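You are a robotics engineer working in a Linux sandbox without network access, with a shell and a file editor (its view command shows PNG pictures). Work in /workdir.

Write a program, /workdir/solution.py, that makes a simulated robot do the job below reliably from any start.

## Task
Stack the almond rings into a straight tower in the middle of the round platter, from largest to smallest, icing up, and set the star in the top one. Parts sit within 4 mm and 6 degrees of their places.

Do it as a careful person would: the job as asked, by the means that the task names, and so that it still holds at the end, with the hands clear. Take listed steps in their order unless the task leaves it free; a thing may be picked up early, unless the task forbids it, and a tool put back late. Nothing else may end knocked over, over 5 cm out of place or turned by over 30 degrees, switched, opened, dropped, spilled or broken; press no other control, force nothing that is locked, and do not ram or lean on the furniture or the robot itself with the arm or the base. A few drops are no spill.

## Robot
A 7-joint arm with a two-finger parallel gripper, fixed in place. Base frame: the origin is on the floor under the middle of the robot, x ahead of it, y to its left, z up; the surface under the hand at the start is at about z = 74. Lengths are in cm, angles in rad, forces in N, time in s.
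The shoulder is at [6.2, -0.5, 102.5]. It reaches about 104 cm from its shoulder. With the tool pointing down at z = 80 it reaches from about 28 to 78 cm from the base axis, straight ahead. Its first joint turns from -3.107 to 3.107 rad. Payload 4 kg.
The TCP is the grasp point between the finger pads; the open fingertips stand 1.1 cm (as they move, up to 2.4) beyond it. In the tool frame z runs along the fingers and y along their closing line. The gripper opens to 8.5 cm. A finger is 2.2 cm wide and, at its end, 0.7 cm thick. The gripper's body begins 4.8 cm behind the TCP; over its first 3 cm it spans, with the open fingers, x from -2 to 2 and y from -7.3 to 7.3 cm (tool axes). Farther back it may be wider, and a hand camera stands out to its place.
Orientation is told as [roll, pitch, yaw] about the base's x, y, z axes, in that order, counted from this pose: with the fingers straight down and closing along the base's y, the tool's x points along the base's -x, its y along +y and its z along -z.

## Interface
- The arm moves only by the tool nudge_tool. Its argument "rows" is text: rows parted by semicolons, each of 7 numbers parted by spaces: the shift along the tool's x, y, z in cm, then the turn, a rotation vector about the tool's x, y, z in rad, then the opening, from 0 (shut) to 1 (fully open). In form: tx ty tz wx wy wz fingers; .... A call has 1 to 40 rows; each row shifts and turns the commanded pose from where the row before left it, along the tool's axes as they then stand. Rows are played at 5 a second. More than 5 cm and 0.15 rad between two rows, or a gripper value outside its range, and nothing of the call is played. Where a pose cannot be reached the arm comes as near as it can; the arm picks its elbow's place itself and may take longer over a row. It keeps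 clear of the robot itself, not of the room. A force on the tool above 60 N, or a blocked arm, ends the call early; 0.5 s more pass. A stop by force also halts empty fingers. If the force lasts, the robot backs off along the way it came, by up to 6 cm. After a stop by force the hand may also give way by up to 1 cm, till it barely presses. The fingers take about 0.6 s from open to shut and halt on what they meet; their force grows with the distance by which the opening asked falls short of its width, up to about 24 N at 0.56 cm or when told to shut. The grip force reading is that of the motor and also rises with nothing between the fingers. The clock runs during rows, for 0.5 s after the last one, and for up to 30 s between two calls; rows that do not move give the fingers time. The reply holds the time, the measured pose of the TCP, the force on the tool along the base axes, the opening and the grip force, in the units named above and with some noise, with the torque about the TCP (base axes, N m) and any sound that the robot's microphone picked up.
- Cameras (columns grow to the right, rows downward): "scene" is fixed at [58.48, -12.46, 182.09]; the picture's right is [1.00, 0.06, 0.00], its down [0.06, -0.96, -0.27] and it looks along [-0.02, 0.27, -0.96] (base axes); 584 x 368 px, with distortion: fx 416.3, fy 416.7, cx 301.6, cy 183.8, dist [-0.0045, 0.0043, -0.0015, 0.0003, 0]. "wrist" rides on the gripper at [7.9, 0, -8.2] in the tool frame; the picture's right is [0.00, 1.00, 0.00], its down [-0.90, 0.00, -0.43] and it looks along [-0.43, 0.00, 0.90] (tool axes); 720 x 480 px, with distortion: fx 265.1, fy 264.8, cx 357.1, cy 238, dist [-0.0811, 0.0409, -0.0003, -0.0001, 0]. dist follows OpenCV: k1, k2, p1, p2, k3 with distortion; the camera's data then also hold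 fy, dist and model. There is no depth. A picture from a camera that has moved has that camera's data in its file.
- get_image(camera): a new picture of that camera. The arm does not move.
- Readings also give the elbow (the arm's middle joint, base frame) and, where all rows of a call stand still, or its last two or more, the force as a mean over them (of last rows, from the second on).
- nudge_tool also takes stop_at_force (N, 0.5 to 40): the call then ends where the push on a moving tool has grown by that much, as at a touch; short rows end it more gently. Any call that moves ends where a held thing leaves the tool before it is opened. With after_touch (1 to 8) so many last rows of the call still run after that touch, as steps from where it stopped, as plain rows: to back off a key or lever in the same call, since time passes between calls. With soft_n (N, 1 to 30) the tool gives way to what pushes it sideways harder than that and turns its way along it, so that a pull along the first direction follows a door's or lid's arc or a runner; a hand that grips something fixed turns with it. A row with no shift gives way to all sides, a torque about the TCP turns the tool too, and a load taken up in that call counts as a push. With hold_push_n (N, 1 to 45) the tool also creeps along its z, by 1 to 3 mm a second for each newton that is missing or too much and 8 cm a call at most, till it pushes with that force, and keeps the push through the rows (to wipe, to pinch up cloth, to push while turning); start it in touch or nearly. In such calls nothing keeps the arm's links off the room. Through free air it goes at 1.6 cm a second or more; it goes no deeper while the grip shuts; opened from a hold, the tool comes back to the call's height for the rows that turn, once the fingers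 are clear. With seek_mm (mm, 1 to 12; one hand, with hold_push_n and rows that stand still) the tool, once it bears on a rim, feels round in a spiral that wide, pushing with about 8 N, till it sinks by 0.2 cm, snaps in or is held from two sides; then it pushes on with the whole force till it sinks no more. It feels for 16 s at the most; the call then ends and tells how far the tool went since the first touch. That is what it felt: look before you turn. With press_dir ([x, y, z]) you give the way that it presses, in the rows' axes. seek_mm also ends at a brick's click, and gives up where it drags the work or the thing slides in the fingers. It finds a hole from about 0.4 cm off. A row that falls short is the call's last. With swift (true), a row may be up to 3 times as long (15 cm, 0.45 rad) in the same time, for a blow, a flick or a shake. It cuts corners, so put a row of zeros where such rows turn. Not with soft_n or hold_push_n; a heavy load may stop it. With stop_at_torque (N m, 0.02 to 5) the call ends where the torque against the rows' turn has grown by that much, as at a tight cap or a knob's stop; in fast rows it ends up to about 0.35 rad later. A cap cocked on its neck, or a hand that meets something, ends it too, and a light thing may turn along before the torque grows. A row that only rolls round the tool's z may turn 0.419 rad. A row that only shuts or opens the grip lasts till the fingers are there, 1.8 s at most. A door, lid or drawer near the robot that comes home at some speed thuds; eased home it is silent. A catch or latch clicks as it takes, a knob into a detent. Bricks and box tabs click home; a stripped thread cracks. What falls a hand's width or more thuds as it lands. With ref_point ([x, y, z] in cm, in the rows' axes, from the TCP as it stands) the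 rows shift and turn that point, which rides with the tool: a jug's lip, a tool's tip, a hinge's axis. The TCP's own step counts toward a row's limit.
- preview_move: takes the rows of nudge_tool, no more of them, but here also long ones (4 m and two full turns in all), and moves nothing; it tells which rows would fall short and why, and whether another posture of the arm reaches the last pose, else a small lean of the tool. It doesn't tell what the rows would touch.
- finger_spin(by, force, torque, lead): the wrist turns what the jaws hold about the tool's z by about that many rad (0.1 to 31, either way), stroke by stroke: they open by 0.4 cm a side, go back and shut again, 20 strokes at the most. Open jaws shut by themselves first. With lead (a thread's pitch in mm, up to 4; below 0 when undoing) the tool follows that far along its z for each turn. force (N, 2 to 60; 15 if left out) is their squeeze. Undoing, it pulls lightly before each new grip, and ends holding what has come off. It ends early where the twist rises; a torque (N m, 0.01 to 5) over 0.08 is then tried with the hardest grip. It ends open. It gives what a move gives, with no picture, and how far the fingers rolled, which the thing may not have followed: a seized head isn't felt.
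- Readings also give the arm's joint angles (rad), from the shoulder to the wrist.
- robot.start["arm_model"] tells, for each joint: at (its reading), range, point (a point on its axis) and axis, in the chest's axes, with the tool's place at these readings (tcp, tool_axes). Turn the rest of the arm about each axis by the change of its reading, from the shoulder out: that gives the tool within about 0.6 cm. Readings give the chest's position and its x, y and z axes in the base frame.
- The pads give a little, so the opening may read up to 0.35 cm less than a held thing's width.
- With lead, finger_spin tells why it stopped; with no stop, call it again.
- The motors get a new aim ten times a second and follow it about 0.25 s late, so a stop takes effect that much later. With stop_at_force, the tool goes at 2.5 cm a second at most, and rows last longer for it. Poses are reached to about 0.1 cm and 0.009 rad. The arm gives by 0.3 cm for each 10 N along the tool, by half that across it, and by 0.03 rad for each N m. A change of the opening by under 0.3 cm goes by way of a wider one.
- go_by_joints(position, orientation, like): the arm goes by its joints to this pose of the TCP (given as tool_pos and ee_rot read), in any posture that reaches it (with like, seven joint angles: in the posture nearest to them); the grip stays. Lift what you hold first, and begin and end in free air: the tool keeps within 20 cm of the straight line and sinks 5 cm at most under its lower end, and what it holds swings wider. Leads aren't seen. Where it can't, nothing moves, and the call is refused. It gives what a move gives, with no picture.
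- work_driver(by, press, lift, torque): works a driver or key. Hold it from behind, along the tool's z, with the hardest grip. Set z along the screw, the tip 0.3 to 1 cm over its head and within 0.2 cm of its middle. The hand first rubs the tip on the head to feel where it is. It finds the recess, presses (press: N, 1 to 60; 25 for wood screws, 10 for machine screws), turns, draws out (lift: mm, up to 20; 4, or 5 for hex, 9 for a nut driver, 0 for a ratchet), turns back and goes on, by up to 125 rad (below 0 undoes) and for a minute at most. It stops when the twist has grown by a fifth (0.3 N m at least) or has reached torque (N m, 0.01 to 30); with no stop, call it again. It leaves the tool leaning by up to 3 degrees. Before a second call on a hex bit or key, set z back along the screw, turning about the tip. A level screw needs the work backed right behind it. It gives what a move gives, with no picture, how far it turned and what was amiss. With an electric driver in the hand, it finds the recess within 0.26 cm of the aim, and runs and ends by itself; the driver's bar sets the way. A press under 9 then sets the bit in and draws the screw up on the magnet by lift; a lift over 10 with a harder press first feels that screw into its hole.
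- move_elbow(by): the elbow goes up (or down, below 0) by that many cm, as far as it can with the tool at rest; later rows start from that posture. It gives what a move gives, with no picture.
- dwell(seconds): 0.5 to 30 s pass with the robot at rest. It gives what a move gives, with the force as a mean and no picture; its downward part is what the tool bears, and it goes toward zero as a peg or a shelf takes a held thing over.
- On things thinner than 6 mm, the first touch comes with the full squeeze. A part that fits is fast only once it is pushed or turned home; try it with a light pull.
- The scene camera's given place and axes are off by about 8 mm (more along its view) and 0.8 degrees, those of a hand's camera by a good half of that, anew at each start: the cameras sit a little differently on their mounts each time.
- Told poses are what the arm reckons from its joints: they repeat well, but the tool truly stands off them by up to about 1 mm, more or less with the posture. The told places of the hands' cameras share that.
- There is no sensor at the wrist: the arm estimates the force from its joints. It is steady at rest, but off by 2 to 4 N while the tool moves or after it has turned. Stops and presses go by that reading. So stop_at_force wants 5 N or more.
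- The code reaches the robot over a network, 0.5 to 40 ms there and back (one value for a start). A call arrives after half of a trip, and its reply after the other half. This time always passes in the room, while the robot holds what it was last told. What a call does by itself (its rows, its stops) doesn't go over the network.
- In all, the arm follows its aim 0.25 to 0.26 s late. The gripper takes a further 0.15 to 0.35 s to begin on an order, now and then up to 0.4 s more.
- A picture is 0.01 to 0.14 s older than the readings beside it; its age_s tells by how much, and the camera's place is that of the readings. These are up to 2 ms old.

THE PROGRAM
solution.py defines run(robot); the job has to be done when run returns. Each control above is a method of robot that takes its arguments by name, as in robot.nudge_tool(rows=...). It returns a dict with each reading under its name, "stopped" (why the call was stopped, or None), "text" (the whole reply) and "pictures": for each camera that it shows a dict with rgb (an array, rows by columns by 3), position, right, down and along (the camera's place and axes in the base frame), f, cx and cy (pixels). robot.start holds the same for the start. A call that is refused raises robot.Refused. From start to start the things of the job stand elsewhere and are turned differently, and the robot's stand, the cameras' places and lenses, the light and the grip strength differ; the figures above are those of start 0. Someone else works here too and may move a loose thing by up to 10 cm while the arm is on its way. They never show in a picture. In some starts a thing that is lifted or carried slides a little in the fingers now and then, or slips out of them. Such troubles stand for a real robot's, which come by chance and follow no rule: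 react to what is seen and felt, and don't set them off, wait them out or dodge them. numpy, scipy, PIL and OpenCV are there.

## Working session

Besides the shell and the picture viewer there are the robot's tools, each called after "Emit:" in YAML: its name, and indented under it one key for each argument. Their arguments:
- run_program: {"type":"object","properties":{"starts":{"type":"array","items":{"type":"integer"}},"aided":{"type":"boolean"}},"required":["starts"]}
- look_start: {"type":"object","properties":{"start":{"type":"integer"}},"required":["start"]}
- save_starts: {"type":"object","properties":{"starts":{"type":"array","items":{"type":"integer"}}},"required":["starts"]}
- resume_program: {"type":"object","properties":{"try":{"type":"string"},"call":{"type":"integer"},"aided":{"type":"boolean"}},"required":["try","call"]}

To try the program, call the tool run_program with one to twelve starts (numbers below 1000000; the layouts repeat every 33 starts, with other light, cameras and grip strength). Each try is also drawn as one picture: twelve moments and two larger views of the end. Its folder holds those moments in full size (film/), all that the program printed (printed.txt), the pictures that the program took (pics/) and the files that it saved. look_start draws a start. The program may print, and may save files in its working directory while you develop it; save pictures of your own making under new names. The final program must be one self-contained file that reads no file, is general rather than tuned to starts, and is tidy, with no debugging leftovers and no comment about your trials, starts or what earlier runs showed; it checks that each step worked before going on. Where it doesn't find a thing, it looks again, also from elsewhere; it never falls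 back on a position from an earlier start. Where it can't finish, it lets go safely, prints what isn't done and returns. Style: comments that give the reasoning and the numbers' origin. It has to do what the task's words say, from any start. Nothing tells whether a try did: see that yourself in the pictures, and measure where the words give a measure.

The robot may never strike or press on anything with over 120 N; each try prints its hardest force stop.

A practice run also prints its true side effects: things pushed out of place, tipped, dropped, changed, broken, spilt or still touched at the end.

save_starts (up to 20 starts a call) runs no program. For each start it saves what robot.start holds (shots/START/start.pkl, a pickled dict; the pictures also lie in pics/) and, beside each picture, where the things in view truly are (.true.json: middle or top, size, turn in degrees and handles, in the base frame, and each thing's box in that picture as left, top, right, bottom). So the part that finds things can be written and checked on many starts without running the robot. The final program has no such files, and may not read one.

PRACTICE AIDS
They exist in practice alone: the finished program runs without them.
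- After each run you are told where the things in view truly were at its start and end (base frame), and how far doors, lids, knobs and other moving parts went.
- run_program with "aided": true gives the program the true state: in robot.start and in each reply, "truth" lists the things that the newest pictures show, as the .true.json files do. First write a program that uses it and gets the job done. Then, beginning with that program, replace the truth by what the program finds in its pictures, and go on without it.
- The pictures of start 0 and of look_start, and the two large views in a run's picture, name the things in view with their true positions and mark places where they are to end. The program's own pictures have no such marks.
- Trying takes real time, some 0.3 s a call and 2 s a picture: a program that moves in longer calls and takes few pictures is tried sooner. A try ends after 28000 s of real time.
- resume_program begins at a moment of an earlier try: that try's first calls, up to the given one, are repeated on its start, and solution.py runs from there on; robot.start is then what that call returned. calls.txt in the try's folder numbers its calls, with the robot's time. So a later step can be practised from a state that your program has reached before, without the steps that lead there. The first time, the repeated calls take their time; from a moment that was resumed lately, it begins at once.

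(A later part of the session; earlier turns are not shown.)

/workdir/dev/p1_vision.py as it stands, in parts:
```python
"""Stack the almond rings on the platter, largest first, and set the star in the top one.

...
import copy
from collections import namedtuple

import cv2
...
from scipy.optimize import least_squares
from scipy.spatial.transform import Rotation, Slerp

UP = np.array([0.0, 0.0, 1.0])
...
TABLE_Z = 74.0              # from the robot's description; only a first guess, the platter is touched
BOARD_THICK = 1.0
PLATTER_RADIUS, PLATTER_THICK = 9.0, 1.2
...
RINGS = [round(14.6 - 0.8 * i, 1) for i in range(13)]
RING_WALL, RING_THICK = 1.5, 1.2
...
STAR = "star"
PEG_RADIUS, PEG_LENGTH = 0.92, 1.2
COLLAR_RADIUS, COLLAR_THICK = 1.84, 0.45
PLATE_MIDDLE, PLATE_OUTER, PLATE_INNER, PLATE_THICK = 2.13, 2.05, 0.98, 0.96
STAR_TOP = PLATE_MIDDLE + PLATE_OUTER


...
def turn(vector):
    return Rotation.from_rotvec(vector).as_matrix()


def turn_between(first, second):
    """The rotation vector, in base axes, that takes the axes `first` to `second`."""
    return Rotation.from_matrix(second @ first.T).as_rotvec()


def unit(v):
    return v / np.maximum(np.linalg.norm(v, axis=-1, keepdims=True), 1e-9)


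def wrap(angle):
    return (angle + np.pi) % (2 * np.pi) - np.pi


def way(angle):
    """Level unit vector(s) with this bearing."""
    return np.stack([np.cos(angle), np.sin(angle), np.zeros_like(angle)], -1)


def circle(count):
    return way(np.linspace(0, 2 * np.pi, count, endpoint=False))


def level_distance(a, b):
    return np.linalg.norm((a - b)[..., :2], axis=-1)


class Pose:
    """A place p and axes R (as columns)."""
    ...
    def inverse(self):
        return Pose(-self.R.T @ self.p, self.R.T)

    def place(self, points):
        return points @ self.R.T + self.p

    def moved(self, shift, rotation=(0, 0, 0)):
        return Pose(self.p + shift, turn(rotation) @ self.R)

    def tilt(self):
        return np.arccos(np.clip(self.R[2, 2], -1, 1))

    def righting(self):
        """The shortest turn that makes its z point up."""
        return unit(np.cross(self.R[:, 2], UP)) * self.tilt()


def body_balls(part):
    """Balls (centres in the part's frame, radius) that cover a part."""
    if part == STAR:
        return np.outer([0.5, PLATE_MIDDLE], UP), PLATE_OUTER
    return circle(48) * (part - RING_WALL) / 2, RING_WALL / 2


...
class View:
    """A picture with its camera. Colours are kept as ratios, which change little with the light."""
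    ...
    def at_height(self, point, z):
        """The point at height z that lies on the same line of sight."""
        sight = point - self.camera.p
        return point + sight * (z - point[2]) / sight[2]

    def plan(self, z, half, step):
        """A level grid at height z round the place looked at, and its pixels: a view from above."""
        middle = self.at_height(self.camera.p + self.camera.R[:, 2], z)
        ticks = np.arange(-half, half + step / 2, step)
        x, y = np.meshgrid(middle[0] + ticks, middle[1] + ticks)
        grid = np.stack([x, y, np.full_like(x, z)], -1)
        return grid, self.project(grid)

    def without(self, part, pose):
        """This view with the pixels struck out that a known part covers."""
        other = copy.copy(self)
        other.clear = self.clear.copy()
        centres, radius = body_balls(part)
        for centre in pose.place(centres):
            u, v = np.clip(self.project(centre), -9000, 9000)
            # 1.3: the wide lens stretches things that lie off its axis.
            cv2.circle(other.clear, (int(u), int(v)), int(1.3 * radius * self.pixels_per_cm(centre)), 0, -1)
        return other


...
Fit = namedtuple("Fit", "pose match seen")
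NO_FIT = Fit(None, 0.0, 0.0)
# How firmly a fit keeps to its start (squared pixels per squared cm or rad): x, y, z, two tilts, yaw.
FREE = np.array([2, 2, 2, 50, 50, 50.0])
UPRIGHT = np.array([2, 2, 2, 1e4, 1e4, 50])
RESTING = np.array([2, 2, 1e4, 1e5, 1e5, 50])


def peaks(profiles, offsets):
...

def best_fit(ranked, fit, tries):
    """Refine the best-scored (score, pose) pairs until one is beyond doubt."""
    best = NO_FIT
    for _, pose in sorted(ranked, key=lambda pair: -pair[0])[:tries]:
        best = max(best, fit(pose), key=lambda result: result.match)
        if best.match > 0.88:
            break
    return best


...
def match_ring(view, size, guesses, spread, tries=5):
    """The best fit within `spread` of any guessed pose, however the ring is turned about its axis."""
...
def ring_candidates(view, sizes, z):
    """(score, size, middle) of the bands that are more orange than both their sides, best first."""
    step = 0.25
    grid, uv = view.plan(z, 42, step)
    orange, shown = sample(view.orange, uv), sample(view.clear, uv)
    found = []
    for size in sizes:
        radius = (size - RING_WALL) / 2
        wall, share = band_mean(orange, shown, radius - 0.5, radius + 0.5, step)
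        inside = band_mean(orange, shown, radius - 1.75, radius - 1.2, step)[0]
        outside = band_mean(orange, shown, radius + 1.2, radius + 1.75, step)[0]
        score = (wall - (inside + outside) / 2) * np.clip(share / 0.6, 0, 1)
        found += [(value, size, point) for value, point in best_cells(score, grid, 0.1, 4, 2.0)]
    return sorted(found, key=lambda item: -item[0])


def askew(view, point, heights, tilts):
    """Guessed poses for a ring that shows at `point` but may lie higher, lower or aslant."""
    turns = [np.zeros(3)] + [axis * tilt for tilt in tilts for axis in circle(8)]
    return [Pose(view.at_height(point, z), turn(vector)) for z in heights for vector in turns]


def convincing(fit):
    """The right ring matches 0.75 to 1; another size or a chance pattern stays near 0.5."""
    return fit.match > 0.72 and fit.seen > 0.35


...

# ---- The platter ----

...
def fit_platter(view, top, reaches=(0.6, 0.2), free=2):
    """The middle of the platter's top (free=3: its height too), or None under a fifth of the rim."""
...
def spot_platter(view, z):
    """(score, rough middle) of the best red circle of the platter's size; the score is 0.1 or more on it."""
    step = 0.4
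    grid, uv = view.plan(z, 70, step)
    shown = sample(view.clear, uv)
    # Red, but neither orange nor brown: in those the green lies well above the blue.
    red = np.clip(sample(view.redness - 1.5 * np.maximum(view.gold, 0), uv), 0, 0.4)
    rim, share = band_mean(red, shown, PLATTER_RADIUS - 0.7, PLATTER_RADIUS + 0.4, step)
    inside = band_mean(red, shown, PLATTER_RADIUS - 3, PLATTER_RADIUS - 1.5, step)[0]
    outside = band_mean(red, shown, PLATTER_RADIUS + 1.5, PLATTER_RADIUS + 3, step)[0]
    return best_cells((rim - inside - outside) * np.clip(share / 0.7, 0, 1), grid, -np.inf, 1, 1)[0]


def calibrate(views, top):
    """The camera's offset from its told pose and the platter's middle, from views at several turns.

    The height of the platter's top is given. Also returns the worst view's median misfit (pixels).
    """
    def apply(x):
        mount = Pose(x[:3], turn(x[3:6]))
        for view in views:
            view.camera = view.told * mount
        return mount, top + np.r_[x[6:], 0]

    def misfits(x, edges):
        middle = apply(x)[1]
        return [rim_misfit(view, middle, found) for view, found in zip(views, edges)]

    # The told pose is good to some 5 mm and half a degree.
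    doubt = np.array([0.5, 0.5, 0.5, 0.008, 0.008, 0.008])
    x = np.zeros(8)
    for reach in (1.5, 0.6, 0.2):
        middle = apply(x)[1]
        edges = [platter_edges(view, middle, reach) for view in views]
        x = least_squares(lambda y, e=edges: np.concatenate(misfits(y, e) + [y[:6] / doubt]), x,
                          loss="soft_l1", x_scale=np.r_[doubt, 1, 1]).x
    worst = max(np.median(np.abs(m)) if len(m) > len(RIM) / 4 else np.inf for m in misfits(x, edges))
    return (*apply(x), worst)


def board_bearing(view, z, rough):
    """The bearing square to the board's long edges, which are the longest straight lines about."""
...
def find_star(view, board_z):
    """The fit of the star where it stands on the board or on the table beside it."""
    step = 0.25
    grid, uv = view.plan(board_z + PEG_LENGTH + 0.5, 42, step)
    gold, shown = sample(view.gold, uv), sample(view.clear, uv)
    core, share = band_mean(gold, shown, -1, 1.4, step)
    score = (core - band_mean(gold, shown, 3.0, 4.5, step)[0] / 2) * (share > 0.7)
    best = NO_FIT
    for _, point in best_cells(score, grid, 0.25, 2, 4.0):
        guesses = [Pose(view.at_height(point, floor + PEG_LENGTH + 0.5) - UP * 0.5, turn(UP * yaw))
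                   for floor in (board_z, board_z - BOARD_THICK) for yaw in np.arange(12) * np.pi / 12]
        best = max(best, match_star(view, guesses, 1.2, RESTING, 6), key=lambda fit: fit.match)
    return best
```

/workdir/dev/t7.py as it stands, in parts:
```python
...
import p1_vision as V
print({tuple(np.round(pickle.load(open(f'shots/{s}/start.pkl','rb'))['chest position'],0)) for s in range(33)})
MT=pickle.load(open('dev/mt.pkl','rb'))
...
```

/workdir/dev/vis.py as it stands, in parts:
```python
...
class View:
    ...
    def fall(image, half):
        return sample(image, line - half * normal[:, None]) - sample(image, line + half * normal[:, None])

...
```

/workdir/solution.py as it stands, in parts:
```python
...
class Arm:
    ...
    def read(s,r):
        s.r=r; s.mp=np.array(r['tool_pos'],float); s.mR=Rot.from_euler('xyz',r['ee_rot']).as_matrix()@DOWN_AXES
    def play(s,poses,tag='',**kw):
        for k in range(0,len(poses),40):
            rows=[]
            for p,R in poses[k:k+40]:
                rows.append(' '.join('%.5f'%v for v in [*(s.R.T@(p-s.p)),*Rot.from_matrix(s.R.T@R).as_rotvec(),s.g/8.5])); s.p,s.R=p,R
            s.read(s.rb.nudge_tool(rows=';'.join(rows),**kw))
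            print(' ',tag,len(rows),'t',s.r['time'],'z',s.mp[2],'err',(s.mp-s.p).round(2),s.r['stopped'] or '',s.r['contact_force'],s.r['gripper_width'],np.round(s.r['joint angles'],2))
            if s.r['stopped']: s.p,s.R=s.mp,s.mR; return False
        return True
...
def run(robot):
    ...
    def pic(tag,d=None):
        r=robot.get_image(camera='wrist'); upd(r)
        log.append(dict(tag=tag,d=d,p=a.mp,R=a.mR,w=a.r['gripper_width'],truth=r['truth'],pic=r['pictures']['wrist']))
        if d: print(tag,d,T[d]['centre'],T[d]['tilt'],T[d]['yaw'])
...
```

```bash
cd /workdir; python3 - <<'E'
s=open('dev/p1_vision.py').read()
def rep(a,b):
    global s
    assert s.count(a)==1,(s.count(a),a)
    s=s.replace(a,b)
rep('''from collections import namedtuple
''','''from collections import Counter, namedtuple
from itertools import product
''')
rep('''        return points @ self.R.T + self.p

''','''        return points @ self.R.T + self.p

    def place_balls(self, balls):
        return np.c_[self.place(balls[:, :3]), balls[:, 3]]

''')
rep('''        return unit(np.cross(self.R[:, 2], UP)) * self.tilt()

''','''        return unit(np.cross(self.R[:, 2], UP)) * self.tilt()

    def toward(self, other, share):
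        return self.moved(share * (other.p - self.p), share * turn_between(self.R, other.R))

''')
rep('''    """Balls (centres in the part's frame, radius) that cover a part."""
    if part == STAR:
        return np.outer([0.5, PLATE_MIDDLE], UP), PLATE_OUTER
    return circle(48) * (part - RING_WALL) / 2, RING_WALL / 2
''','''    """Balls that cover a part, as rows of x, y, z and radius in its frame."""
    if part == STAR:
        return np.array([[0, 0, z, PLATE_OUTER] for z in (0.6, PLATE_MIDDLE)])
    return np.c_[circle(48) * (part - RING_WALL) / 2, np.full(48, RING_WALL / 2)]
''')
rep('''        centres, radius = body_balls(part)
        for centre in pose.place(centres):
            u, v''','''        for ball in pose.place_balls(body_balls(part)):
            centre, radius = ball[:3], ball[3]
            u, v''')
rep("from scipy.spatial.transform import Rotation, Slerp","from scipy.spatial.transform import Rotation")
rep('''def best_fit(ranked, fit, tries):''','''def better(*fits):
    return max(fits, key=lambda fit: fit.match)


def best_fit(ranked, fit, tries):''')
rep('''        best = max(best, fit(pose), key=lambda result: result.match)
        if best.match > 0.88:''','''        best = better(best, fit(pose))
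        if best.match > SURE:''')
rep('''NO_FIT = Fit(None, 0.0, 0.0)
''','''NO_FIT = Fit(None, 0.0, 0.0)
# From close by, the right ring matches 0.85 to 1; the next size or a chance pattern stays near 0.6.
SURE, LIKELY = 0.88, 0.77
# The star's outline is partly lost against shadows and wood, and from afar it is small.
STAR_LIKELY, STAR_POSSIBLE = 0.66, 0.45
''')
i=s.index('def convincing(fit):'); j=s.index('# ---- The platter ----')
s=s[:i]+'''def measure_ring(view, size, pose):
    """The fit of a ring within about 1 cm and 0.25 rad of this pose."""
    fit = match_ring(view, size, [pose], 0.8)
    if fit.match < SURE:
        guesses = askew(view, pose.p, pose.p[2] + np.arange(-1.2, 0.5, 0.4), [0.1, 0.2])
        fit = better(fit, match_ring(view, size, guesses, 1.0, 8))
    return fit


def identified(fit, least=LIKELY):
    """A short arc would suit the next size too; the count of waves shows only on a long one."""
    return fit.match > least and fit.seen > 0.65


def find_rings(view, sizes, z):
    """{size: pose} for those of these rings that lie in the view, flat or nearly, about height z."""
    found, doubtful = {}, []

    def unclaimed(size, point):
        return size not in found and all(abs(size - other) > 2 * RING_WALL or level_distance(point, pose.p) > 2
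                                         for other, pose in found.items())

    for size, point in ring_candidates(view, sizes, z):
        if unclaimed(size, point):
            fit = match_ring(view, size, [Pose(point)], 0.4, 2)
            if identified(fit, SURE):
                found[size] = fit.pose
            elif fit.seen > 0.5:
                doubtful.append((size, point, fit))
    # The rest may hang over the board's edge, or lie on the table beside it.
    fits = [(size, better(fit, match_ring(view, size, askew(view, point, [z - BOARD_THICK, z - 0.2], [0.14]), 0.4, 3)))
            for size, point, fit in doubtful if unclaimed(size, point)]
    for size, fit in sorted(fits, key=lambda pair: -pair[1].match):
        if identified(fit) and unclaimed(size, fit.pose.p):
            found[size] = fit.pose
    return found


def find_fallen_ring(view, size, z, tower_top):
    """The fit of a ring that may have come to lie aslant on other things, or on the tower."""
    places = [(point, z + np.arange(-0.8, 2.5, 0.5), 1.0) for _, point in ring_candidates(view, [size], z + 0.6)]
    # On the tower its band doesn't stand out, so it is sought there in any case.
    places.append((tower_top, tower_top[2] + np.arange(-0.6, 1.5, 0.5), 3.0))
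    fits = [match_ring(view, size, askew(view, point, heights, [0.12, 0.25, 0.4]), spread, 10)
            for point, heights, spread in places]
    return better(NO_FIT, *filter(identified, fits))


'''+s[j:]
rep('''    """(score, size, middle) of the bands that are more orange than both their sides, best first."""
    step = 0.25
    grid, uv = view.plan(z, 42, step)''','''    """(size, middle) of the bands that are more orange than both their sides, best first."""
    step = 0.25
    grid, uv = view.plan(z, 32, step)''')
rep('''    return sorted(found, key=lambda item: -item[0])
''','''    return [(size, point) for _, size, point in sorted(found, key=lambda item: -item[0])]
''')
rep('''    """(score, rough middle) of the best red circle of the platter's size; the score is 0.1 or more on it."""''','''    """(score, rough middle) of the best red circle of the platter's size."""''')
rep('''def calibrate(views, top):''','''def find_platter(view, z):
    """The middle of the platter's top, at about height z, or None. The camera may be uncalibrated."""
    top = fit_platter(view, spot_platter(view, z)[1], (1.5, 0.6, 0.2), free=3)
    return top if top is not None and abs(top[2] - z) < 4 else None


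def calibrate(views, top):''')
rep('''    grid, uv = view.plan(board_z + PEG_LENGTH + 0.5, 42, step)''','''    grid, uv = view.plan(board_z + PEG_LENGTH + 0.5, 32, step)''')
rep('''        best = max(best, match_star(view, guesses, 1.2, RESTING, 6), key=lambda fit: fit.match)''','''        best = better(best, match_star(view, guesses, 1.2, RESTING, 6))''')
rep('''UPRIGHT = np.array([2, 2, 2, 1e4, 1e4, 50])
RESTING = np.array([2, 2, 1e4, 1e5, 1e5, 50])
''','''RESTING = np.array([2, 2, 1e4, 1e5, 1e5, 50])
PINCHED = np.array([300, 300, 2, 5e3, 5e3, 1e4])    # between the pads a thing can mainly slide down
''')
rep('''STAR_TOP = PLATE_MIDDLE + PLATE_OUTER
''','''STAR_HEIGHT = PEG_LENGTH + PLATE_MIDDLE + PLATE_OUTER
PARTS = RINGS + [STAR]
# The card with the instructions stands behind the board: its foot from the platter's middle, how
# far it leans back for each cm of height, and how far to either side it may reach.
CARD_FOOT, CARD_SLOPE, CARD_REACH = 14.5, 0.5, 31.0
''')
open('dev/p1_vision.py','w').write(s)
E
cat > dev/p2_job.py <<'E'


# ---- The hand and the arm ----

FULL_OPENING = 8.5
HALF_FINGER = 1.1           # half a finger's width
HAND_LENGTH = 31.0          # from the wrist joint to the TCP, by the arm's model
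WRIST_RANGE = (26.0, 71.0)  # from the shoulder: 2 cm inside what links of 42.1 and 31.4 cm allow
MOST_TWIST = 2.3            # the last joint ends at 3.05, and the elbow's place takes up some of that
GUARD = 10                  # N; in motion the force estimate is off by up to 4
LEANS = np.arange(-0.35, 0.61, 0.05)


def hand_axes(heading, lean=0.0):
    """Tool axes with the camera toward `heading` and the fingers leaning that way from straight down."""
    x = way(heading) * np.cos(lean) + UP * np.sin(lean)
    z = way(heading) * np.sin(lean) - UP * np.cos(lean)
    return np.stack([x, np.cross(z, x), z], 1)


def fingertips(width):
    """How far they stand beyond the TCP. They swing on links of 5.7 cm: 1.1 when open, 2.4 when shut."""
    return np.sqrt(5.7 ** 2 - (width / 2 - 0.6) ** 2) - 3.29


def hand_balls(width):
    """Balls that cover the hand with some room to spare: 0.3 cm at the fingertips, 1 to 2 farther back."""
    tip, side = fingertips(width), width / 2
    half = [[-0.6, side + 0.35, tip - 0.7, 0.75], [0.6, side + 0.35, tip - 0.7, 0.75],
            [0, side + 1.0, tip - 3.4, 2.0], [0, side + 1.5, -4.0, 2.8],    # a finger's links
            [0, 4.0, -8.0, 4.5], [7.9, 2.0, -8.2, 4.0]]                     # body, camera
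    return np.vstack([half, np.multiply(half, [1, -1, 1, 1])])


def grip_widths(part):
    """The width that the pads meet, and the opening with which they come down."""
    if part == STAR:
        return PLATE_THICK, 3.5
    if part > FULL_OPENING - 1:
        # Too wide for the hand, so its wall is pinched. A ring nested in it leaves a gap of 2.1 cm.
        return RING_WALL, 3.0
    return part, min(part + 1.4, FULL_OPENING)


def grips(part, pose, bearing):
    """(tool pose, lean) for the ways to grip a part, which lies at this bearing from the shoulder."""
    width = grip_widths(part)[0]
    if part == STAR:
        headings = np.arctan2(pose.R[1, 0], pose.R[0, 0]) + np.array([0, np.pi])
    else:
        headings = bearing + np.arange(-2.0, 2.01, 0.2)
    # The hand follows a tilt, unless that is within the noise of measuring.
    frame = Pose(pose.p, turn(-pose.righting() * (pose.tilt() > 0.05)))
    for heading, lean, side in product(headings, LEANS, (1, -1) if width == RING_WALL else (0,)):
        axes = hand_axes(heading, lean)
        if part == STAR:
            tips = UP * (COLLAR_THICK + 0.9)    # a leaning finger's corner still clears the collar
        else:
            # The lowest corner stays 2 mm over the ring's underside. Of a leaning pad, only the
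            # stretch that reaches past the ring's bulge grips, so that stretch is centred.
            stretch = min(2 * HALF_FINGER, 0.45 / max(abs(np.tan(lean)), 1e-3))
            tips = (UP * (0.2 - RING_THICK / 2 + HALF_FINGER * abs(np.sin(lean)))
                    + axes[:, 1] * side * (part - RING_WALL) / 2
                    + way(heading) * np.sign(lean) * (HALF_FINGER - stretch / 2))
        yield frame * Pose(tips - axes[:, 2] * fingertips(width), axes), lean


def rows_between(first, second):
    """A move's length in rows, a tenth under the most that a row may do (5 cm, 0.15 rad)."""
    return max(np.linalg.norm(second.p - first.p) / 4.5, np.linalg.norm(turn_between(first.R, second.R)) / 0.135)


class Arm:
    """Turns poses in the base frame into the relative rows that the robot takes."""

    def __init__(self, robot):
        self.robot = robot
        start = robot.start
        self.note(start)
        self.aim = self.tool
        self.opening = min(self.width, FULL_OPENING)
        self.shoulder = start["chest position"] + np.dot(start["arm_model"]["point"][1], start["chest axes"])

    def note(self, reply):
        axes = Rotation.from_euler("xyz", reply["ee_rot"]).as_matrix() * [-1, 1, -1]
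        self.tool = Pose(reply["tool_pos"], axes)
        self.width = reply["gripper_width"]
        self.last_joint = reply["joint angles"][-1]

    def bearing(self, point):
        return np.arctan2(point[1] - self.shoulder[1], point[0] - self.shoulder[0])

    def twist(self, tool):
        """The camera's heading against the arm's bearing, which is about the last joint's angle."""
        return wrap(np.arctan2(tool.R[0, 1], -tool.R[1, 1]) - self.bearing(tool.p))

    def reaches(self, tool):
        span = np.linalg.norm(tool.p - HAND_LENGTH * tool.R[:, 2] - self.shoulder)
        return WRIST_RANGE[0] < span < WRIST_RANGE[1] and abs(self.twist(tool)) < MOST_TWIST

    def play(self, poses, **options):
        """One row for each pose. False if the robot stopped short."""
        for first in range(0, len(poses), 40):
            rows = []
            for pose in poses[first:first + 40]:
                step = self.aim.inverse() * pose
                numbers = [*step.p, *turn_between(np.eye(3), step.R), self.opening / FULL_OPENING]
                rows.append(" ".join(f"{number:.5f}" for number in numbers))
                self.aim = pose
            reply = self.robot.nudge_tool(rows="; ".join(rows), **options)
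            self.note(reply)
            if reply["stopped"]:
                self.aim = self.tool
                return False
        # Summed rows drift, and a single reading carries the joints' sticking: trust each by half.
        self.aim = self.aim.toward(self.tool, 0.5)
        return True

    def follow(self, path, pace=1.0, **options):
        """Go through these poses, starting and ending gently, with rows of `pace` times full length."""
        path = [self.aim] + path
        marks = np.cumsum([0] + [rows_between(a, b) + 1e-6 for a, b in zip(path, path[1:])])
        # The eased speed peaks at 1.5 times its mean.
        t = np.linspace(0, 1, int(np.ceil(1.5 * marks[-1] / pace)) + 1)[1:]
        places = np.interp((3 - 2 * t) * t * t * marks[-1], marks, np.arange(len(path)))
        legs = np.minimum(places.astype(int), len(path) - 2)
        poses = [path[leg].toward(path[leg + 1], place - leg) for leg, place in zip(legs, places)]
        return self.play(poses + poses[-1:], **options)    # the last row lets the arm settle

    def glide(self, goal):
        return self.follow([goal], 0.6)

    def feel(self, goal, force=GUARD):
        """Go straight to the goal in short rows, or until something is touched."""
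        return self.follow([goal], 0.13, stop_at_force=force)

    def rise(self, height):
        """Go straight up; where the arm is stretched out, as far as it can."""
        goals = [self.aim.moved(UP * height * share) for share in (1.0, 0.75, 0.5)]
        return self.glide(next(filter(self.reaches, goals), goals[-1]))

    def set_fingers(self, opening):
        self.opening = opening
        self.play([self.aim])

    def route(self, goal):
        """Poses on the straight line to the goal, turning the way round that the last joint allows."""
        start = self.aim
        twist = self.last_joint + wrap(self.twist(start) - self.last_joint)
        spin = UP * (self.twist(goal) - twist + wrap(self.bearing(goal.p) - self.bearing(start.p)))
        unspun = goal.moved(0, -spin)
        return [start.toward(unspun, t).moved(0, spin * t) for t in np.linspace(0, 1, 41)]


# ---- The job ----

HOVER = 6.0         # over the grip: the whole part is in sight, and the fingers clear the standing star
CARRY_GAP = 3.0     # over the tower: enough for a ring that has slid 1 cm and droops by as much
OFF_CENTRE, OFF_LEVEL = 0.28, 0.07      # the task's 4 mm and 6 degrees, less the error of measuring
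ATTEMPTS = 10       # for each part


class Unfinished(Exception):
    """The job can't be taken further."""


def name(part):
    return "the star" if part == STAR else f"the {part} cm ring"


class Job:
    def __init__(self, robot):
        self.robot = robot
        self.arm = Arm(robot)
        self.mount = Pose()         # the hand camera's true pose against its told one
        self.eye = self.arm.tool.inverse() * View(robot.start["pictures"]["wrist"], self.mount).told
        self.board_z = TABLE_Z + BOARD_THICK
        self.platter = None         # the middle of its top
        self.bench = None           # on the board under the platter's first place, y toward the card
        self.tower = {}             # part: pose, from the bottom up
        self.loose = {}             # part: pose where it was last seen
        self.held = None            # the part in the hand
        self.in_hand = None         # its pose in the tool frame
        self.star_match = STAR_POSSIBLE
        self.failed_grips = []      # where a finger was at grips that came to nothing
        self.attempts = Counter()
        self.doubted = set()
        self.searches = 0

    # -- Keeping clear of things --

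    def obstacles(self, but=None):
        balls = [pose.place_balls(body_balls(part)) for part, pose in {**self.loose, **self.tower}.items()
                 if part != but]
        if self.platter is not None:
            rim = self.platter + circle(48) * (PLATTER_RADIUS - 0.6) - UP * 0.6
            balls.append(np.c_[rim, np.full(len(rim), 0.6)])
        return np.vstack(balls + [np.zeros((0, 4))])

    def moving_balls(self):
        """The hand, at the wider of its present and ordered opening, with what it holds."""
        balls = hand_balls(np.clip(self.arm.width, self.arm.opening, FULL_OPENING))
        return np.vstack([balls, self.in_hand.place_balls(body_balls(self.held))]) if self.held else balls

    def crowding(self, balls, obstacles):
        """How far these balls, coming from above, would cut into the obstacles or the card."""
        apart = balls[:, None, :3] - obstacles[:, :3]
        apart[..., 2] = np.maximum(apart[..., 2], 0)
        depth = (balls[:, None, 3] + obstacles[:, 3] - np.linalg.norm(apart, axis=2)).max(1, initial=0)
        if self.bench:
            x, y, z = self.bench.inverse().place(balls[:, :3]).T
            to_card = (CARD_FOOT + CARD_SLOPE * z - y) / np.hypot(1, CARD_SLOPE)
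            depth = np.maximum(depth, (balls[:, 3] - to_card) * (np.abs(x) < CARD_REACH))
        return depth.max()

    def easiest(self, options, balls, but=None):
        """Of (tool pose, cost) options, the one within reach that is cheapest and has the most room."""
        arm, obstacles = self.arm, self.obstacles(but)

        def total(option):
            tool, cost = option
            effort = 0.2 * abs(arm.twist(tool)) + 0.02 * rows_between(arm.aim, tool)
            return cost + effort + 5 * self.crowding(tool.place_balls(balls), obstacles)

        within_reach = [option for option in options if arm.reaches(option[0])]
        return min(within_reach, key=total)[0] if within_reach else None

    def travel(self, goal):
        """Go to the goal over whatever lies between, no higher than needed: a part may fall."""
        route, obstacles, moving = self.arm.route(goal), self.obstacles(), self.moving_balls()
        lowest = []
        for pose in route:
            balls = pose.place_balls(moving)
            bottoms = balls[:, 2] - balls[:, 3]
            # The arm lags and cuts corners, hence 3 cm of room at the sides and 1.5 above.
            near = level_distance(balls[:, None, :3], obstacles[:, :3]) < balls[:, None, 3] + obstacles[:, 3] + 3
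            tops = np.where(near, obstacles[:, 2] + obstacles[:, 3] + 1.5, 0).max(1, initial=0)
            # The star may have been moved anywhere on the board, so its height is always cleared.
            lowest.append(pose.p[2] + (np.maximum(tops, self.board_z + STAR_HEIGHT + 0.6) - bottoms).max())
        along = np.linspace(0, 4.5 * sum(map(rows_between, route, route[1:])), len(route))
        ramps = (np.array(lowest) - 1.5 * np.abs(along - along[:, None])).max(1)
        path = [pose.moved(UP * max(z - pose.p[2], 0)) for pose, z in zip(route, ramps)]
        return self.arm.follow(path + [goal])

    # -- Looking --

    def look(self):
        return View(self.robot.get_image(camera="wrist")["pictures"]["wrist"], self.mount)

    def look_at(self, point, distance, heading, lean=0.25):
        """A view of the point, with about this heading and lean; None if the arm can't get there."""
        options = []
        for turned, leaned in product(np.arange(-1.5, 1.6, 0.25), np.arange(-0.2, 0.95, 0.1)):
            axes = hand_axes(heading + turned, leaned)
            tool = Pose(point - axes @ self.eye.place(UP * distance), axes)
            options.append((tool, abs(turned) + 3 * abs(leaned - lean)))
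        goal = self.easiest(options, self.moving_balls())
        return self.look() if goal and self.travel(goal) else None

    def survey(self, view):
        """Note where the parts in this view lie that aren't stacked yet."""
        sizes = [size for size in RINGS if size not in self.tower]
        self.loose.update(find_rings(view, sizes, self.board_z + RING_THICK / 2))
        star = find_star(view, self.board_z)
        if star.match > min(self.star_match, STAR_LIKELY):
            self.loose[STAR], self.star_match = star.pose, star.match

    def measure(self, view, part, pose):
        """The part's pose if it is at or near the one given, else None."""
        if part == STAR:
            fit = match_star(view, [pose.moved(0, UP * yaw) for yaw in np.arange(12) * np.pi / 12], 1.2, RESTING, 6)
            return fit.pose if fit.match > STAR_LIKELY else None
        fit = measure_ring(view, part, pose)
        return fit.pose if fit.match > LIKELY and fit.seen > 0.3 else None

    def examine(self, part):
        """Look from close by whether the part is where it is thought to be, and note what is about."""
        view, expected = self.look(), self.loose.pop(part)
        self.star_match = STAR_POSSIBLE if part == STAR else self.star_match
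        self.survey(view)
        pose = self.measure(view, part, expected)
        if pose:
            self.loose[part] = pose

    def search(self, part, near):
        """Look from one place after another, beginning where the part was last, until it shows."""
        # Each search turns the hand differently, so that it hides and mistakes other things.
        self.searches += 1
        back = np.arctan2(self.bench.R[1, 1], self.bench.R[0, 1])
        heading = back + 0.4 * (self.searches % 3 - 1)
        lookouts = [] if near is None else [(near, 24, heading), (near, 24, heading + 1.5), (near, 24, heading - 1.5)]
        # From 35 cm a view covers the board's depth and a good 50 cm of its length of 88.
        spots = [(x, -11, 35) for x in (0, -28, 28)] + [(x, y, 26) for y in (-20, 4) for x in (-44, -22, 0, 22, 44)]
        lookouts += [(self.bench.place(np.array([x, y, 0])), distance, heading) for x, y, distance in spots]
        for lookout in lookouts:
            view = self.look_at(*lookout)
            if view is None:
                continue
            self.survey(view)
            if part not in self.loose and part != STAR and near is not None:
                fit = find_fallen_ring(view, part, self.board_z + RING_THICK / 2, self.seat(part))
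                if fit.pose:
                    self.loose[part] = fit.pose
            if part in self.loose:
                return
        raise Unfinished(f"{name(part)} is nowhere to be seen")

    # -- The platter --

    def sight_platter(self):
        """Find the platter from above, trying first where the two cameras suggest it."""
        z = self.board_z + PLATTER_THICK
        views = [self.look(), View(self.robot.get_image(camera="scene")["pictures"]["scene"], Pose(), False)]
        hints = [point for _, point in sorted((spot_platter(view, z) for view in views), key=lambda pair: -pair[0])]
        here = self.arm.bearing(self.arm.tool.p)
        hints += [self.arm.shoulder * [1, 1, 0] + 52 * way(here + k) + UP * z for k in (0, -0.7, 0.7)]
        for hint in hints:
            view = self.look_at(hint, 35, self.arm.bearing(hint))
            top = view and find_platter(view, z)
            if top is not None:
                self.platter = top
                return view
        raise Unfinished("the platter is nowhere to be seen")

    def touch_platter(self):
        """Its height, by a light touch in the middle; the noisy force may stop early, so two must agree."""
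        arm = self.arm
        arm.opening = 0.0
        over = Pose(self.platter + UP * (fingertips(0) + 3), hand_axes(arm.bearing(self.platter)))
        self.travel(over)
        heights = []
        for _ in range(6):
            if not arm.feel(over.moved(-UP * 6), 6):
                heights.append(arm.tool.p[2] - fingertips(0))
            arm.rise(1.0)
            if len(heights) > 1 and abs(heights[-1] - heights[-2]) < 0.1:
                return np.mean(heights[-2:])
        raise Unfinished("the platter can't be felt where it is seen")

    def set_up(self):
        """Find the platter and the lie of the board, and calibrate the hand camera on the platter."""
        for _ in range(4):
            view = self.sight_platter()
            if self.bench is None:
                back = board_bearing(view, self.board_z, self.arm.bearing(self.platter))
                self.bench = Pose([*self.platter[:2], self.board_z], turn(UP * (back - np.pi / 2)))
            self.platter = view.at_height(self.platter, self.touch_platter())
            self.arm.opening = FULL_OPENING
            # Turning the hand tells the camera's offset from the platter's place, two distances tell
            # its tilt from its offset, and a platter off to one side shows its roll.
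            bearing, views = self.arm.bearing(self.platter), []
            for turned, distance, aside in ((-1.6, 19, -4), (0, 17, 6), (0, 30, -10), (1.6, 19, 4)):
                heading = bearing + turned
                views.append(self.look_at(self.platter + aside * way(heading + np.pi / 2), distance, heading, 0.0))
            mount, top, misfit = calibrate([view for view in views if view], self.platter)
            # A larger misfit (pixels) means that the platter was moved meanwhile.
            if all(views) and misfit < 0.6:
                self.mount, self.platter, self.board_z = mount, top, top[2] - PLATTER_THICK
                return
        raise Unfinished("the camera can't be calibrated on the platter")

    def platter_stayed(self, view):
        """Check the platter's place; if it was moved, note the new one, the tower with it."""
        top = fit_platter(view, self.platter)
        if top is not None and level_distance(top, self.platter) < 0.25:
            return True
        for _ in range(3):
            rough = find_platter(view, self.platter[2])
            top = None if rough is None else fit_platter(view, view.at_height(rough, self.platter[2]))
            if top is not None:
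                self.tower = {part: pose.moved(top - self.platter) for part, pose in self.tower.items()}
                self.platter = top
                return False
            self.arm.rise(7.0)
            view = self.look()
        raise Unfinished("the platter is no longer to be seen")

    # -- Stacking --

    def seat(self, part):
        """Where the part's frame belongs. The star's peg has to meet the top ring's own hole."""
        if part == STAR:
            return np.r_[self.tower[RINGS[-1]].p[:2], self.platter[2] + len(RINGS) * RING_THICK]
        return self.platter + UP * RING_THICK * (RINGS.index(part) + 0.5)

    def in_place(self, part, pose):
        seat = self.seat(part)
        return level_distance(pose.p, seat) < OFF_CENTRE and abs(pose.p[2] - seat[2]) < 0.5 and pose.tilt() < OFF_LEVEL

    def plan_grip(self, part):
        pose, (width, opening) = self.loose[part], grip_widths(part)
        options = []
        for tool, lean in grips(part, pose, self.arm.bearing(pose.p)):
            if self.arm.reaches(tool.moved(UP * HOVER)):
                finger = tool.place(np.array([0, width / 2, 0]))
                repeats = sum(np.linalg.norm(finger - failed) < 1.5 for failed in self.failed_grips)
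                # The high side of a tilted ring has room under it.
                options.append((tool, 4 * abs(lean) + 0.4 * repeats - 0.8 * (tool.p[2] - pose.p[2])))
        return self.easiest(options, hand_balls(opening), part)

    def approach(self, part):
        """Bring the hand over the part, until it is seen from there at the place where it was expected."""
        last = self.arm.tool.p * [1, 1, 0] + UP * self.board_z if self.attempts[part] > 1 else None
        for _ in range(ATTEMPTS):
            if part not in self.loose:
                self.search(part, last)
            last, grip = self.loose[part].p, self.plan_grip(part)
            if grip is None:
                del self.loose[part]
                continue
            self.arm.opening = grip_widths(part)[1]
            self.travel(grip.moved(UP * HOVER))
            self.examine(part)
            if part in self.loose and np.linalg.norm(self.loose[part].p - last) < 0.6 and self.plan_grip(part):
                return
        raise Unfinished(f"the hand can't get at {name(part)}")

    def holding(self):
        """Whether the pads still meet the part; they give, and a ring's wall is uneven, by 0.35 cm."""
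        if self.held and abs(self.arm.width - grip_widths(self.held)[0]) > 0.6:
            self.held = None
        return self.held is not None

    def pick(self, part):
        """Grip the part and lift it. True if it came along."""
        arm, pose, grip = self.arm, self.loose[part], self.plan_grip(part)
        width, opening = grip_widths(part)
        # The last stretch is square to the part, so that the fingers pass along its sides.
        self.travel(grip.moved(UP * HOVER))
        if pose.tilt() > 0.05:
            arm.feel(grip.moved(pose.R[:, 2] * 2.5))
        arm.feel(grip)
        if np.linalg.norm(arm.tool.p - grip.p) < 0.4:
            self.held, self.in_hand = part, arm.tool.inverse() * pose
            if width != RING_WALL:
                self.in_hand.p[1] = 0       # the pads centre it
            arm.set_fingers(0.0)
            if self.holding() and arm.rise(HOVER) and self.holding():
                del self.loose[part]
                return True
        self.failed_grips.append(grip.place(np.array([0, width / 2, 0])))
        self.let_go(opening)
        return False

    def let_go(self, opening):
        self.held = None
        self.arm.set_fingers(opening)
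        self.arm.rise(HOVER)

    def look_in_hand(self):
        """Measure the held part, which may have slid; returns the view of what lies beyond it."""
        view, expected = self.look(), self.arm.tool * self.in_hand
        if self.held == STAR:
            fit = match_star(view, [expected.moved(-UP * slid) for slid in (0, 0.3, 0.6, 0.9)], 0, PINCHED, 4)
            pose = fit.pose if fit.match > STAR_POSSIBLE else expected
        else:
            pose = self.measure(view, self.held, expected) or expected
        self.in_hand = self.arm.tool.inverse() * pose
        return view.without(self.held, pose)

    def carry(self, point):
        """Bring the held part over the point, upright and spun as suits the arm. True if it arrived."""
        gap = CARRY_GAP + (PEG_LENGTH if self.held == STAR else 0)
        options = []
        for spin in np.arange(24) * np.pi / 12:
            tool = Pose(point + UP * gap, self.bench.R @ turn(UP * spin)) * self.in_hand.inverse()
            if self.arm.reaches(tool.moved(-UP * gap)):
                # The card shows the star facing the front.
                options.append((tool, 3 * abs(np.sin(spin)) if self.held == STAR else 0))
        goal = self.easiest(options, self.moving_balls())
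        if goal is None:
            raise Unfinished(f"the arm can't bring {name(self.held)} to its place")
        return self.travel(goal) and self.holding()

    def upright_at(self, point):
        """The tool pose that has the held part upright at the point, by the least turn from now."""
        pose = self.arm.tool * self.in_hand
        return pose.moved(point - pose.p, pose.righting()) * self.in_hand.inverse()

    def set_down(self, point):
        """Lower the held part to the point and let go. True unless it was lost or met something early."""
        arm, part = self.arm, self.held
        gap = 0.7 + (PEG_LENGTH if part == STAR else 0)
        # Measured again just over its place, where little is left that could go wrong.
        if not (arm.feel(self.upright_at(point + UP * gap)) and self.holding()):
            return False
        self.look_in_hand()
        arm.glide(self.upright_at(point + UP * gap))
        goal = self.upright_at(point + UP * 0.03)
        arm.feel(goal)
        if not self.holding() or arm.tool.p[2] - goal.p[2] > 0.45:
            return False
        self.loose[part] = arm.tool * self.in_hand
        self.let_go(grip_widths(part)[1])
        return True

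    def put_aside(self):
        """Lay the held part on the nearest free patch of the board."""
        part, obstacles = self.held, self.obstacles()
        radius, height = (PLATE_OUTER, PEG_LENGTH) if part == STAR else (part / 2, RING_THICK / 2)
        spots = [self.bench.place(np.array([x, y, 0])) for x in range(-34, 35, 2) for y in range(-12, 5, 2)]

        def cost(spot):
            room = min((level_distance(spot, obstacles[:, :3]) - obstacles[:, 3]).min(),
                       level_distance(spot, self.platter) - PLATTER_RADIUS) - radius
            return level_distance(spot, self.arm.shoulder) / 30 - min(room, 3)

        point = np.r_[min(spots, key=cost)[:2], self.board_z + height]
        if self.carry(point):
            self.look_in_hand()
            if not self.set_down(point):
                self.let_go(grip_widths(part)[1])

    def top_stayed(self, view):
        """Check the tower's top ring; one that is off its place, or isn't seen, counts as loose again."""
        if not self.tower:
            return True
        top = list(self.tower)[-1]
        pose = self.measure(view, top, self.tower[top])
        # With part of it hidden it is measured less well, so it is doubted only once for a small error.
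        if pose and level_distance(pose.p, self.tower[top].p) < OFF_CENTRE or top in self.doubted:
            return True
        self.doubted.add(top)
        self.loose[top] = pose or self.tower[top]
        del self.tower[top]
        return False

    def deliver(self, part):
        """Take the held part to the tower and set it down. True if it was let go there."""
        for _ in range(4):
            if not self.carry(self.seat(part)):
                break
            view = self.look_in_hand()
            if not self.platter_stayed(view):
                continue
            if not self.top_stayed(view):
                break
            if self.set_down(self.seat(part)):
                return True
            if not self.holding():
                break
        if self.holding():
            self.put_aside()
        else:
            self.let_go(grip_widths(part)[1])
        return False

    def advance(self, part):
        """One attempt to bring the part to its place. It joins the tower only once it is seen there."""
        self.attempts[part] += 1
        if self.attempts[part] > ATTEMPTS:
            raise Unfinished(f"{name(part)} wouldn't stay in the hand or in its place")
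        self.approach(part)
        if not self.in_place(part, self.loose[part]):
            if not (self.pick(part) and self.deliver(part)):
                return
            self.examine(part)
        if part in self.loose and self.in_place(part, self.loose[part]):
            self.tower[part] = self.loose.pop(part)

    def withdraw(self):
        """Leave the hand empty and well above everything."""
        if self.holding():
            self.put_aside()
        self.arm.rise(5.0)


def run(robot):
    job = Job(robot)
    try:
        try:
            job.set_up()
            while len(job.tower) < len(PARTS):
                job.advance(PARTS[len(job.tower)])
        finally:
            job.withdraw()
    except (Unfinished, robot.Refused) as reason:
        print(f"Stopped: {reason}.")
    missing = [name(part) for part in PARTS if part not in job.tower]
    print("Not in place: " + ", ".join(missing) + "." if missing else "All rings and the star are in place.")
E
cat > dev/harness.py <<'E'


# ===== dev harness =====
import time as _time, traceback as _tb, pickle as _pk
_log=open('log.txt','w'); _T={}; _S={}
def _say(*a): print(*a,file=_log,flush=True)
def _f(x):
    if isinstance(x,Fit): return 'Fit(%s m%.2f s%.2f)'%(_f(x.pose),x.match,x.seen)
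    if isinstance(x,Pose): return 'P(%.2f %.2f %.2f t%.1f)'%(*x.p,np.degrees(x.tilt()))
    if isinstance(x,np.ndarray): return str(np.round(x,2).tolist()) if x.size<9 else '[..]'
    if isinstance(x,(float,np.floating)): return '%.2f'%x
    if isinstance(x,View): return 'V%s'%getattr(x,'n','')
    if isinstance(x,dict): return '{'+' '.join('%s'%k for k in x)+'}'
    if isinstance(x,(tuple,list)): return '('+' '.join(_f(y) for y in x)+')' if len(x)<6 else '(..)'
    if isinstance(x,(Job,Arm)): return ''
    return str(x)
def _err(part,pose):
    t=_T.get(3.8 if part==STAR else part)
    if t is None or pose is None: return ''
    c=np.array(t['centre'],float)-(UP*1.4 if part==STAR else 0)
    return 'ERR %s truetilt %s'%(_f(pose.p-c),t['tilt'])
_depth=[0]
def _wrap(owner,nm,extra=None,pre=False):
    fn=owner[nm] if isinstance(owner,dict) else getattr(owner,nm)
    def w(*a,**k):
        if pre: _say(' '*_depth[0]+'>'+nm,*[_f(x) for x in a])
        _depth[0]+=1; t=_time.process_time()
        try: r=fn(*a,**k)
        finally: _depth[0]-=1
        _say(' '*_depth[0]+nm,*([] if pre else [_f(x) for x in a]),'->',_f(r),extra(a,r) if extra else '','%.1fs'%(_time.process_time()-t))
        return r
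    if isinstance(owner,dict): owner[nm]=w
    else: setattr(owner,nm,w)
G=globals()
_wrap(G,'measure_ring',lambda a,r:_err(a[1],r.pose)); _wrap(G,'find_fallen_ring',lambda a,r:_err(a[1],r.pose))
_wrap(G,'find_rings',lambda a,r:' '.join('BAD%s'%d for d,p in r.items() if d in _T and np.linalg.norm(p.p-_T[d]['centre'])>.8))
_wrap(G,'find_star',lambda a,r:_err(STAR,r.pose)); _wrap(G,'find_platter'); _wrap(G,'board_bearing')
_ms=match_star
def match_star(view,g,spread,st,tries=3):
    r=_ms(view,g,spread,st,tries)
    if len(g)<20: _say(' '*_depth[0]+'match_star',_f(view),_f(r),_err(STAR,r.pose))
    return r
_wrap(G,'calibrate',lambda a,r:str(np.round(turn_between(np.eye(3),r[0].R),4))+' %.3f '%r[2]+_err(18.,Pose(r[1]-UP*.6)))
_wrap(G,'fit_platter',lambda a,r:'' if r is None else _err(18.,Pose(r-UP*.6)))
for _n in ('advance','search','pick','deliver','put_aside','set_down'): _wrap(Job,_n,pre=True)
for _n in ('touch_platter','platter_stayed','top_stayed'): _wrap(Job,_n)
class _Robot:
    def __init__(s,rb): s.rb=rb; s.start=rb.start; s.Refused=rb.Refused; s.n=0; s.calls=0
    def nudge_tool(s,**k):
        r=s.rb.nudge_tool(**k); s.calls+=1; a=_S['job'].arm; p=np.array(r['tool_pos'])
        _say(' '*_depth[0]+'#%d'%s.calls,'rows',k['rows'].count(';')+1,'G' if len(k)>1 else '','t',r['time'],_f(p),'e',_f(p-a.aim.p),'w',r['gripper_width'],'J',np.round(r['joint angles'],1).tolist(),'STOP '+r['stopped'][:70]+str(r['contact_force']) if r['stopped'] else '',
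             'SOUND '+r['text'] if 'thud' in r['text'] else '')
        return r
    def get_image(s,camera):
        r=s.rb.get_image(camera=camera); s.calls+=1; s.n+=1
        for t in r.get('truth',[]): _T[t['size'][0]]=t
        return r
_look=Job.look
def look(self):
    v=_look(self); v.n=self.robot.calls
    _S.setdefault('pics',{})[v.n]=dict(tool=(self.arm.tool.p,self.arm.tool.R),k=self.robot.n,truth=dict(_T),mount=(self.mount.p,self.mount.R),width=self.arm.width); return v
Job.look=look
_init=Job.__init__
def init(self,rb): _S['job']=self; _init(self,rb)
Job.__init__=init
_run=run
def run(robot):
    try: _run(_Robot(robot))
    except Exception: _say(_tb.format_exc()); print(_tb.format_exc()[-600:])
    _pk.dump(_S.get('pics'),open('pics.pkl','wb')); j=_S['job']
    print('attempts',{k:v for k,v in j.attempts.items() if v>1},'searches',j.searches,'doubted',j.doubted,'cpu %.0f'%_time.process_time())
E
cat > build.sh <<'E'
#!/bin/bash
cd /workdir
if [ "$1" = final ]; then cat dev/p1_vision.py dev/p2_job.py > solution.py; else cat dev/p1_vision.py dev/p2_job.py dev/harness.py > solution.py; fi
python3 -m py_compile solution.py && wc -l solution.py
E
chmod +x build.sh; ./build.sh; python3 -m pyflakes solution.py 2>&1 | head; ls runs/006_start8/pics | head -5
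```

```text
1268 solution.py
python3.13: No module named pyflakes
000_scene.json
000_scene.png
000_wrist.json
000_wrist.png
002_wrist.json
```

Emit:
run_program:
  starts: [33,41]
  aided: true

```text
start 33: the program ran to its end; ended at 463 s after 266 calls; force stops 0; side effects: none; picture: runs/007_start33/film.png
truly, at the start (base frame, cm): cake platter middle [57.7, 27.2, 75.6], turned -45.0 degrees; almond ring middle [24.1, 43.8, 75.6], turned -45.0 degrees; almond ring middle [63.1, 4.2, 75.6], turned -8.0 degrees; almond ring middle [86.2, 4.5, 75.6], turned 29.0 degrees; almond ring middle [47.1, 43.5, 75.6], turned 66.0 degrees; almond ring middle [78.4, -11.8, 75.6], turned 67.0 degrees; almond ring middle [36.5, 55.5, 75.6], turned 140.0 degrees; almond ring middle [74.4, 17.0, 75.6], turned 177.0 degrees; almond ring middle [35.1, 31.4, 75.6], turned -146.0 degrees; almond ring middle [42.2, 20.1, 75.6], turned -109.0 degrees; almond ring middle [24.1, 43.8, 75.6], turned -72.0 degrees; almond ring middle [63.1, 4.2, 75.6], turned -35.0 degrees; almond ring middle [86.2, 4.5, 75.6], turned 2.0 degrees; almond ring middle [47.1, 43.5, 75.6], turned 39.0 degrees; star topper middle [44.8, 8.4, 76.6], turned 95.0 degrees; grey work board middle [54.6, 24.0, 74.5], turned -45.0 degrees
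truly, at the end (base frame, cm): cake platter middle [57.7, 27.2, 75.6], turned -45.0 degrees; almond ring middle [57.8, 27.2, 76.8], turned -90.0 degrees; almond ring middle [57.7, 27.3, 78.0], turned 7.0 degrees; almond ring middle [57.8, 27.3, 79.2], turned 39.0 degrees; almond ring middle [57.8, 27.2, 80.4], turned 42.0 degrees; almond ring middle [57.7, 27.2, 81.6], turned 50.0 degrees; almond ring middle [57.9, 27.2, 82.8], turned 103.0 degrees; almond ring middle [57.8, 27.2, 84.0], turned 180.0 degrees; almond ring middle [57.7, 27.2, 85.2], turned -166.0 degrees; almond ring middle [57.8, 27.3, 86.4], turned -98.0 degrees; almond ring middle [57.8, 27.2, 87.6], turned -111.0 degrees; almond ring middle [57.7, 27.2, 88.8], turned -18.0 degrees; almond ring middle [57.8, 27.2, 90.0], turned 1.0 degrees; almond ring middle [57.8, 27.3, 91.2], turned 26.0 degrees; star topper middle [57.8, 27.3, 93.2], turned 136.0 degrees; grey work board middle [54.6, 24.0, 74.5], turned -45.0 degrees
All rings and the star are in place.
attempts {9.0: 2, 6.6: 2, 5.8: 2} searches 2 doubted {6.6} cpu 96

start 41: the program ran to its end; ended at 406 s after 238 calls; force stops 0; side effects: none; picture: runs/007_start41/film.png
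truly, at the start (base frame, cm): cake platter middle [54.9, -7.2, 75.6], turned -90.0 degrees; almond ring middle [42.8, 28.3, 75.6], turned -90.0 degrees; almond ring middle [42.5, -27.2, 75.6], turned -53.0 degrees; almond ring middle [59.0, -43.3, 75.6], turned -16.0 degrees; almond ring middle [58.8, 11.9, 75.6], turned 21.0 degrees; almond ring middle [42.0, -43.7, 75.6], turned 58.0 degrees; almond ring middle [63.8, 26.5, 75.6], turned 90.0 degrees; almond ring middle [59.5, -26.1, 75.6], turned 132.0 degrees; almond ring middle [41.8, 11.8, 75.6], turned 169.0 degrees; almond ring middle [38.9, -1.2, 75.6], turned -154.0 degrees; almond ring middle [42.8, 28.3, 75.6], turned -117.0 degrees; almond ring middle [42.5, -27.2, 75.6], turned -80.0 degrees; almond ring middle [59.0, -43.3, 75.6], turned -43.0 degrees; almond ring middle [58.8, 11.9, 75.6], turned -6.0 degrees; star topper middle [32.4, -14.1, 76.6], turned -1.0 degrees; grey work board middle [50.4, -7.2, 74.5], turned -90.0 degrees
truly, at the end (base frame, cm): cake platter middle [54.9, -7.2, 75.6], turned -90.0 degrees; almond ring middle [54.9, -7.2, 76.8], turned -128.0 degrees; almond ring middle [54.9, -7.1, 78.0], turned -29.0 degrees; almond ring middle [54.9, -7.2, 79.2], turned 11.0 degrees; almond ring middle [54.9, -7.2, 80.4], turned 3.0 degrees; almond ring middle [54.9, -7.2, 81.6], turned 105.0 degrees; almond ring middle [54.9, -7.2, 82.8], turned 60.0 degrees; almond ring middle [54.9, -7.1, 84.0], turned 148.0 degrees; almond ring middle [54.9, -7.2, 85.2], turned 132.0 degrees; almond ring middle [54.9, -7.2, 86.4], turned -159.0 degrees; almond ring middle [54.8, -7.1, 87.6], turned -157.0 degrees; almond ring middle [54.9, -7.2, 88.8], turned -54.0 degrees; almond ring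 middle [54.8, -7.2, 90.0], turned -9.0 degrees; almond ring middle [54.9, -7.1, 91.2], turned -32.0 degrees; star topper middle [54.9, -7.1, 93.2], turned -89.0 degrees; grey work board middle [50.4, -7.2, 74.5], turned -90.0 degrees
All rings and the star are in place.
attempts {} searches 2 doubted set() cpu 78
```

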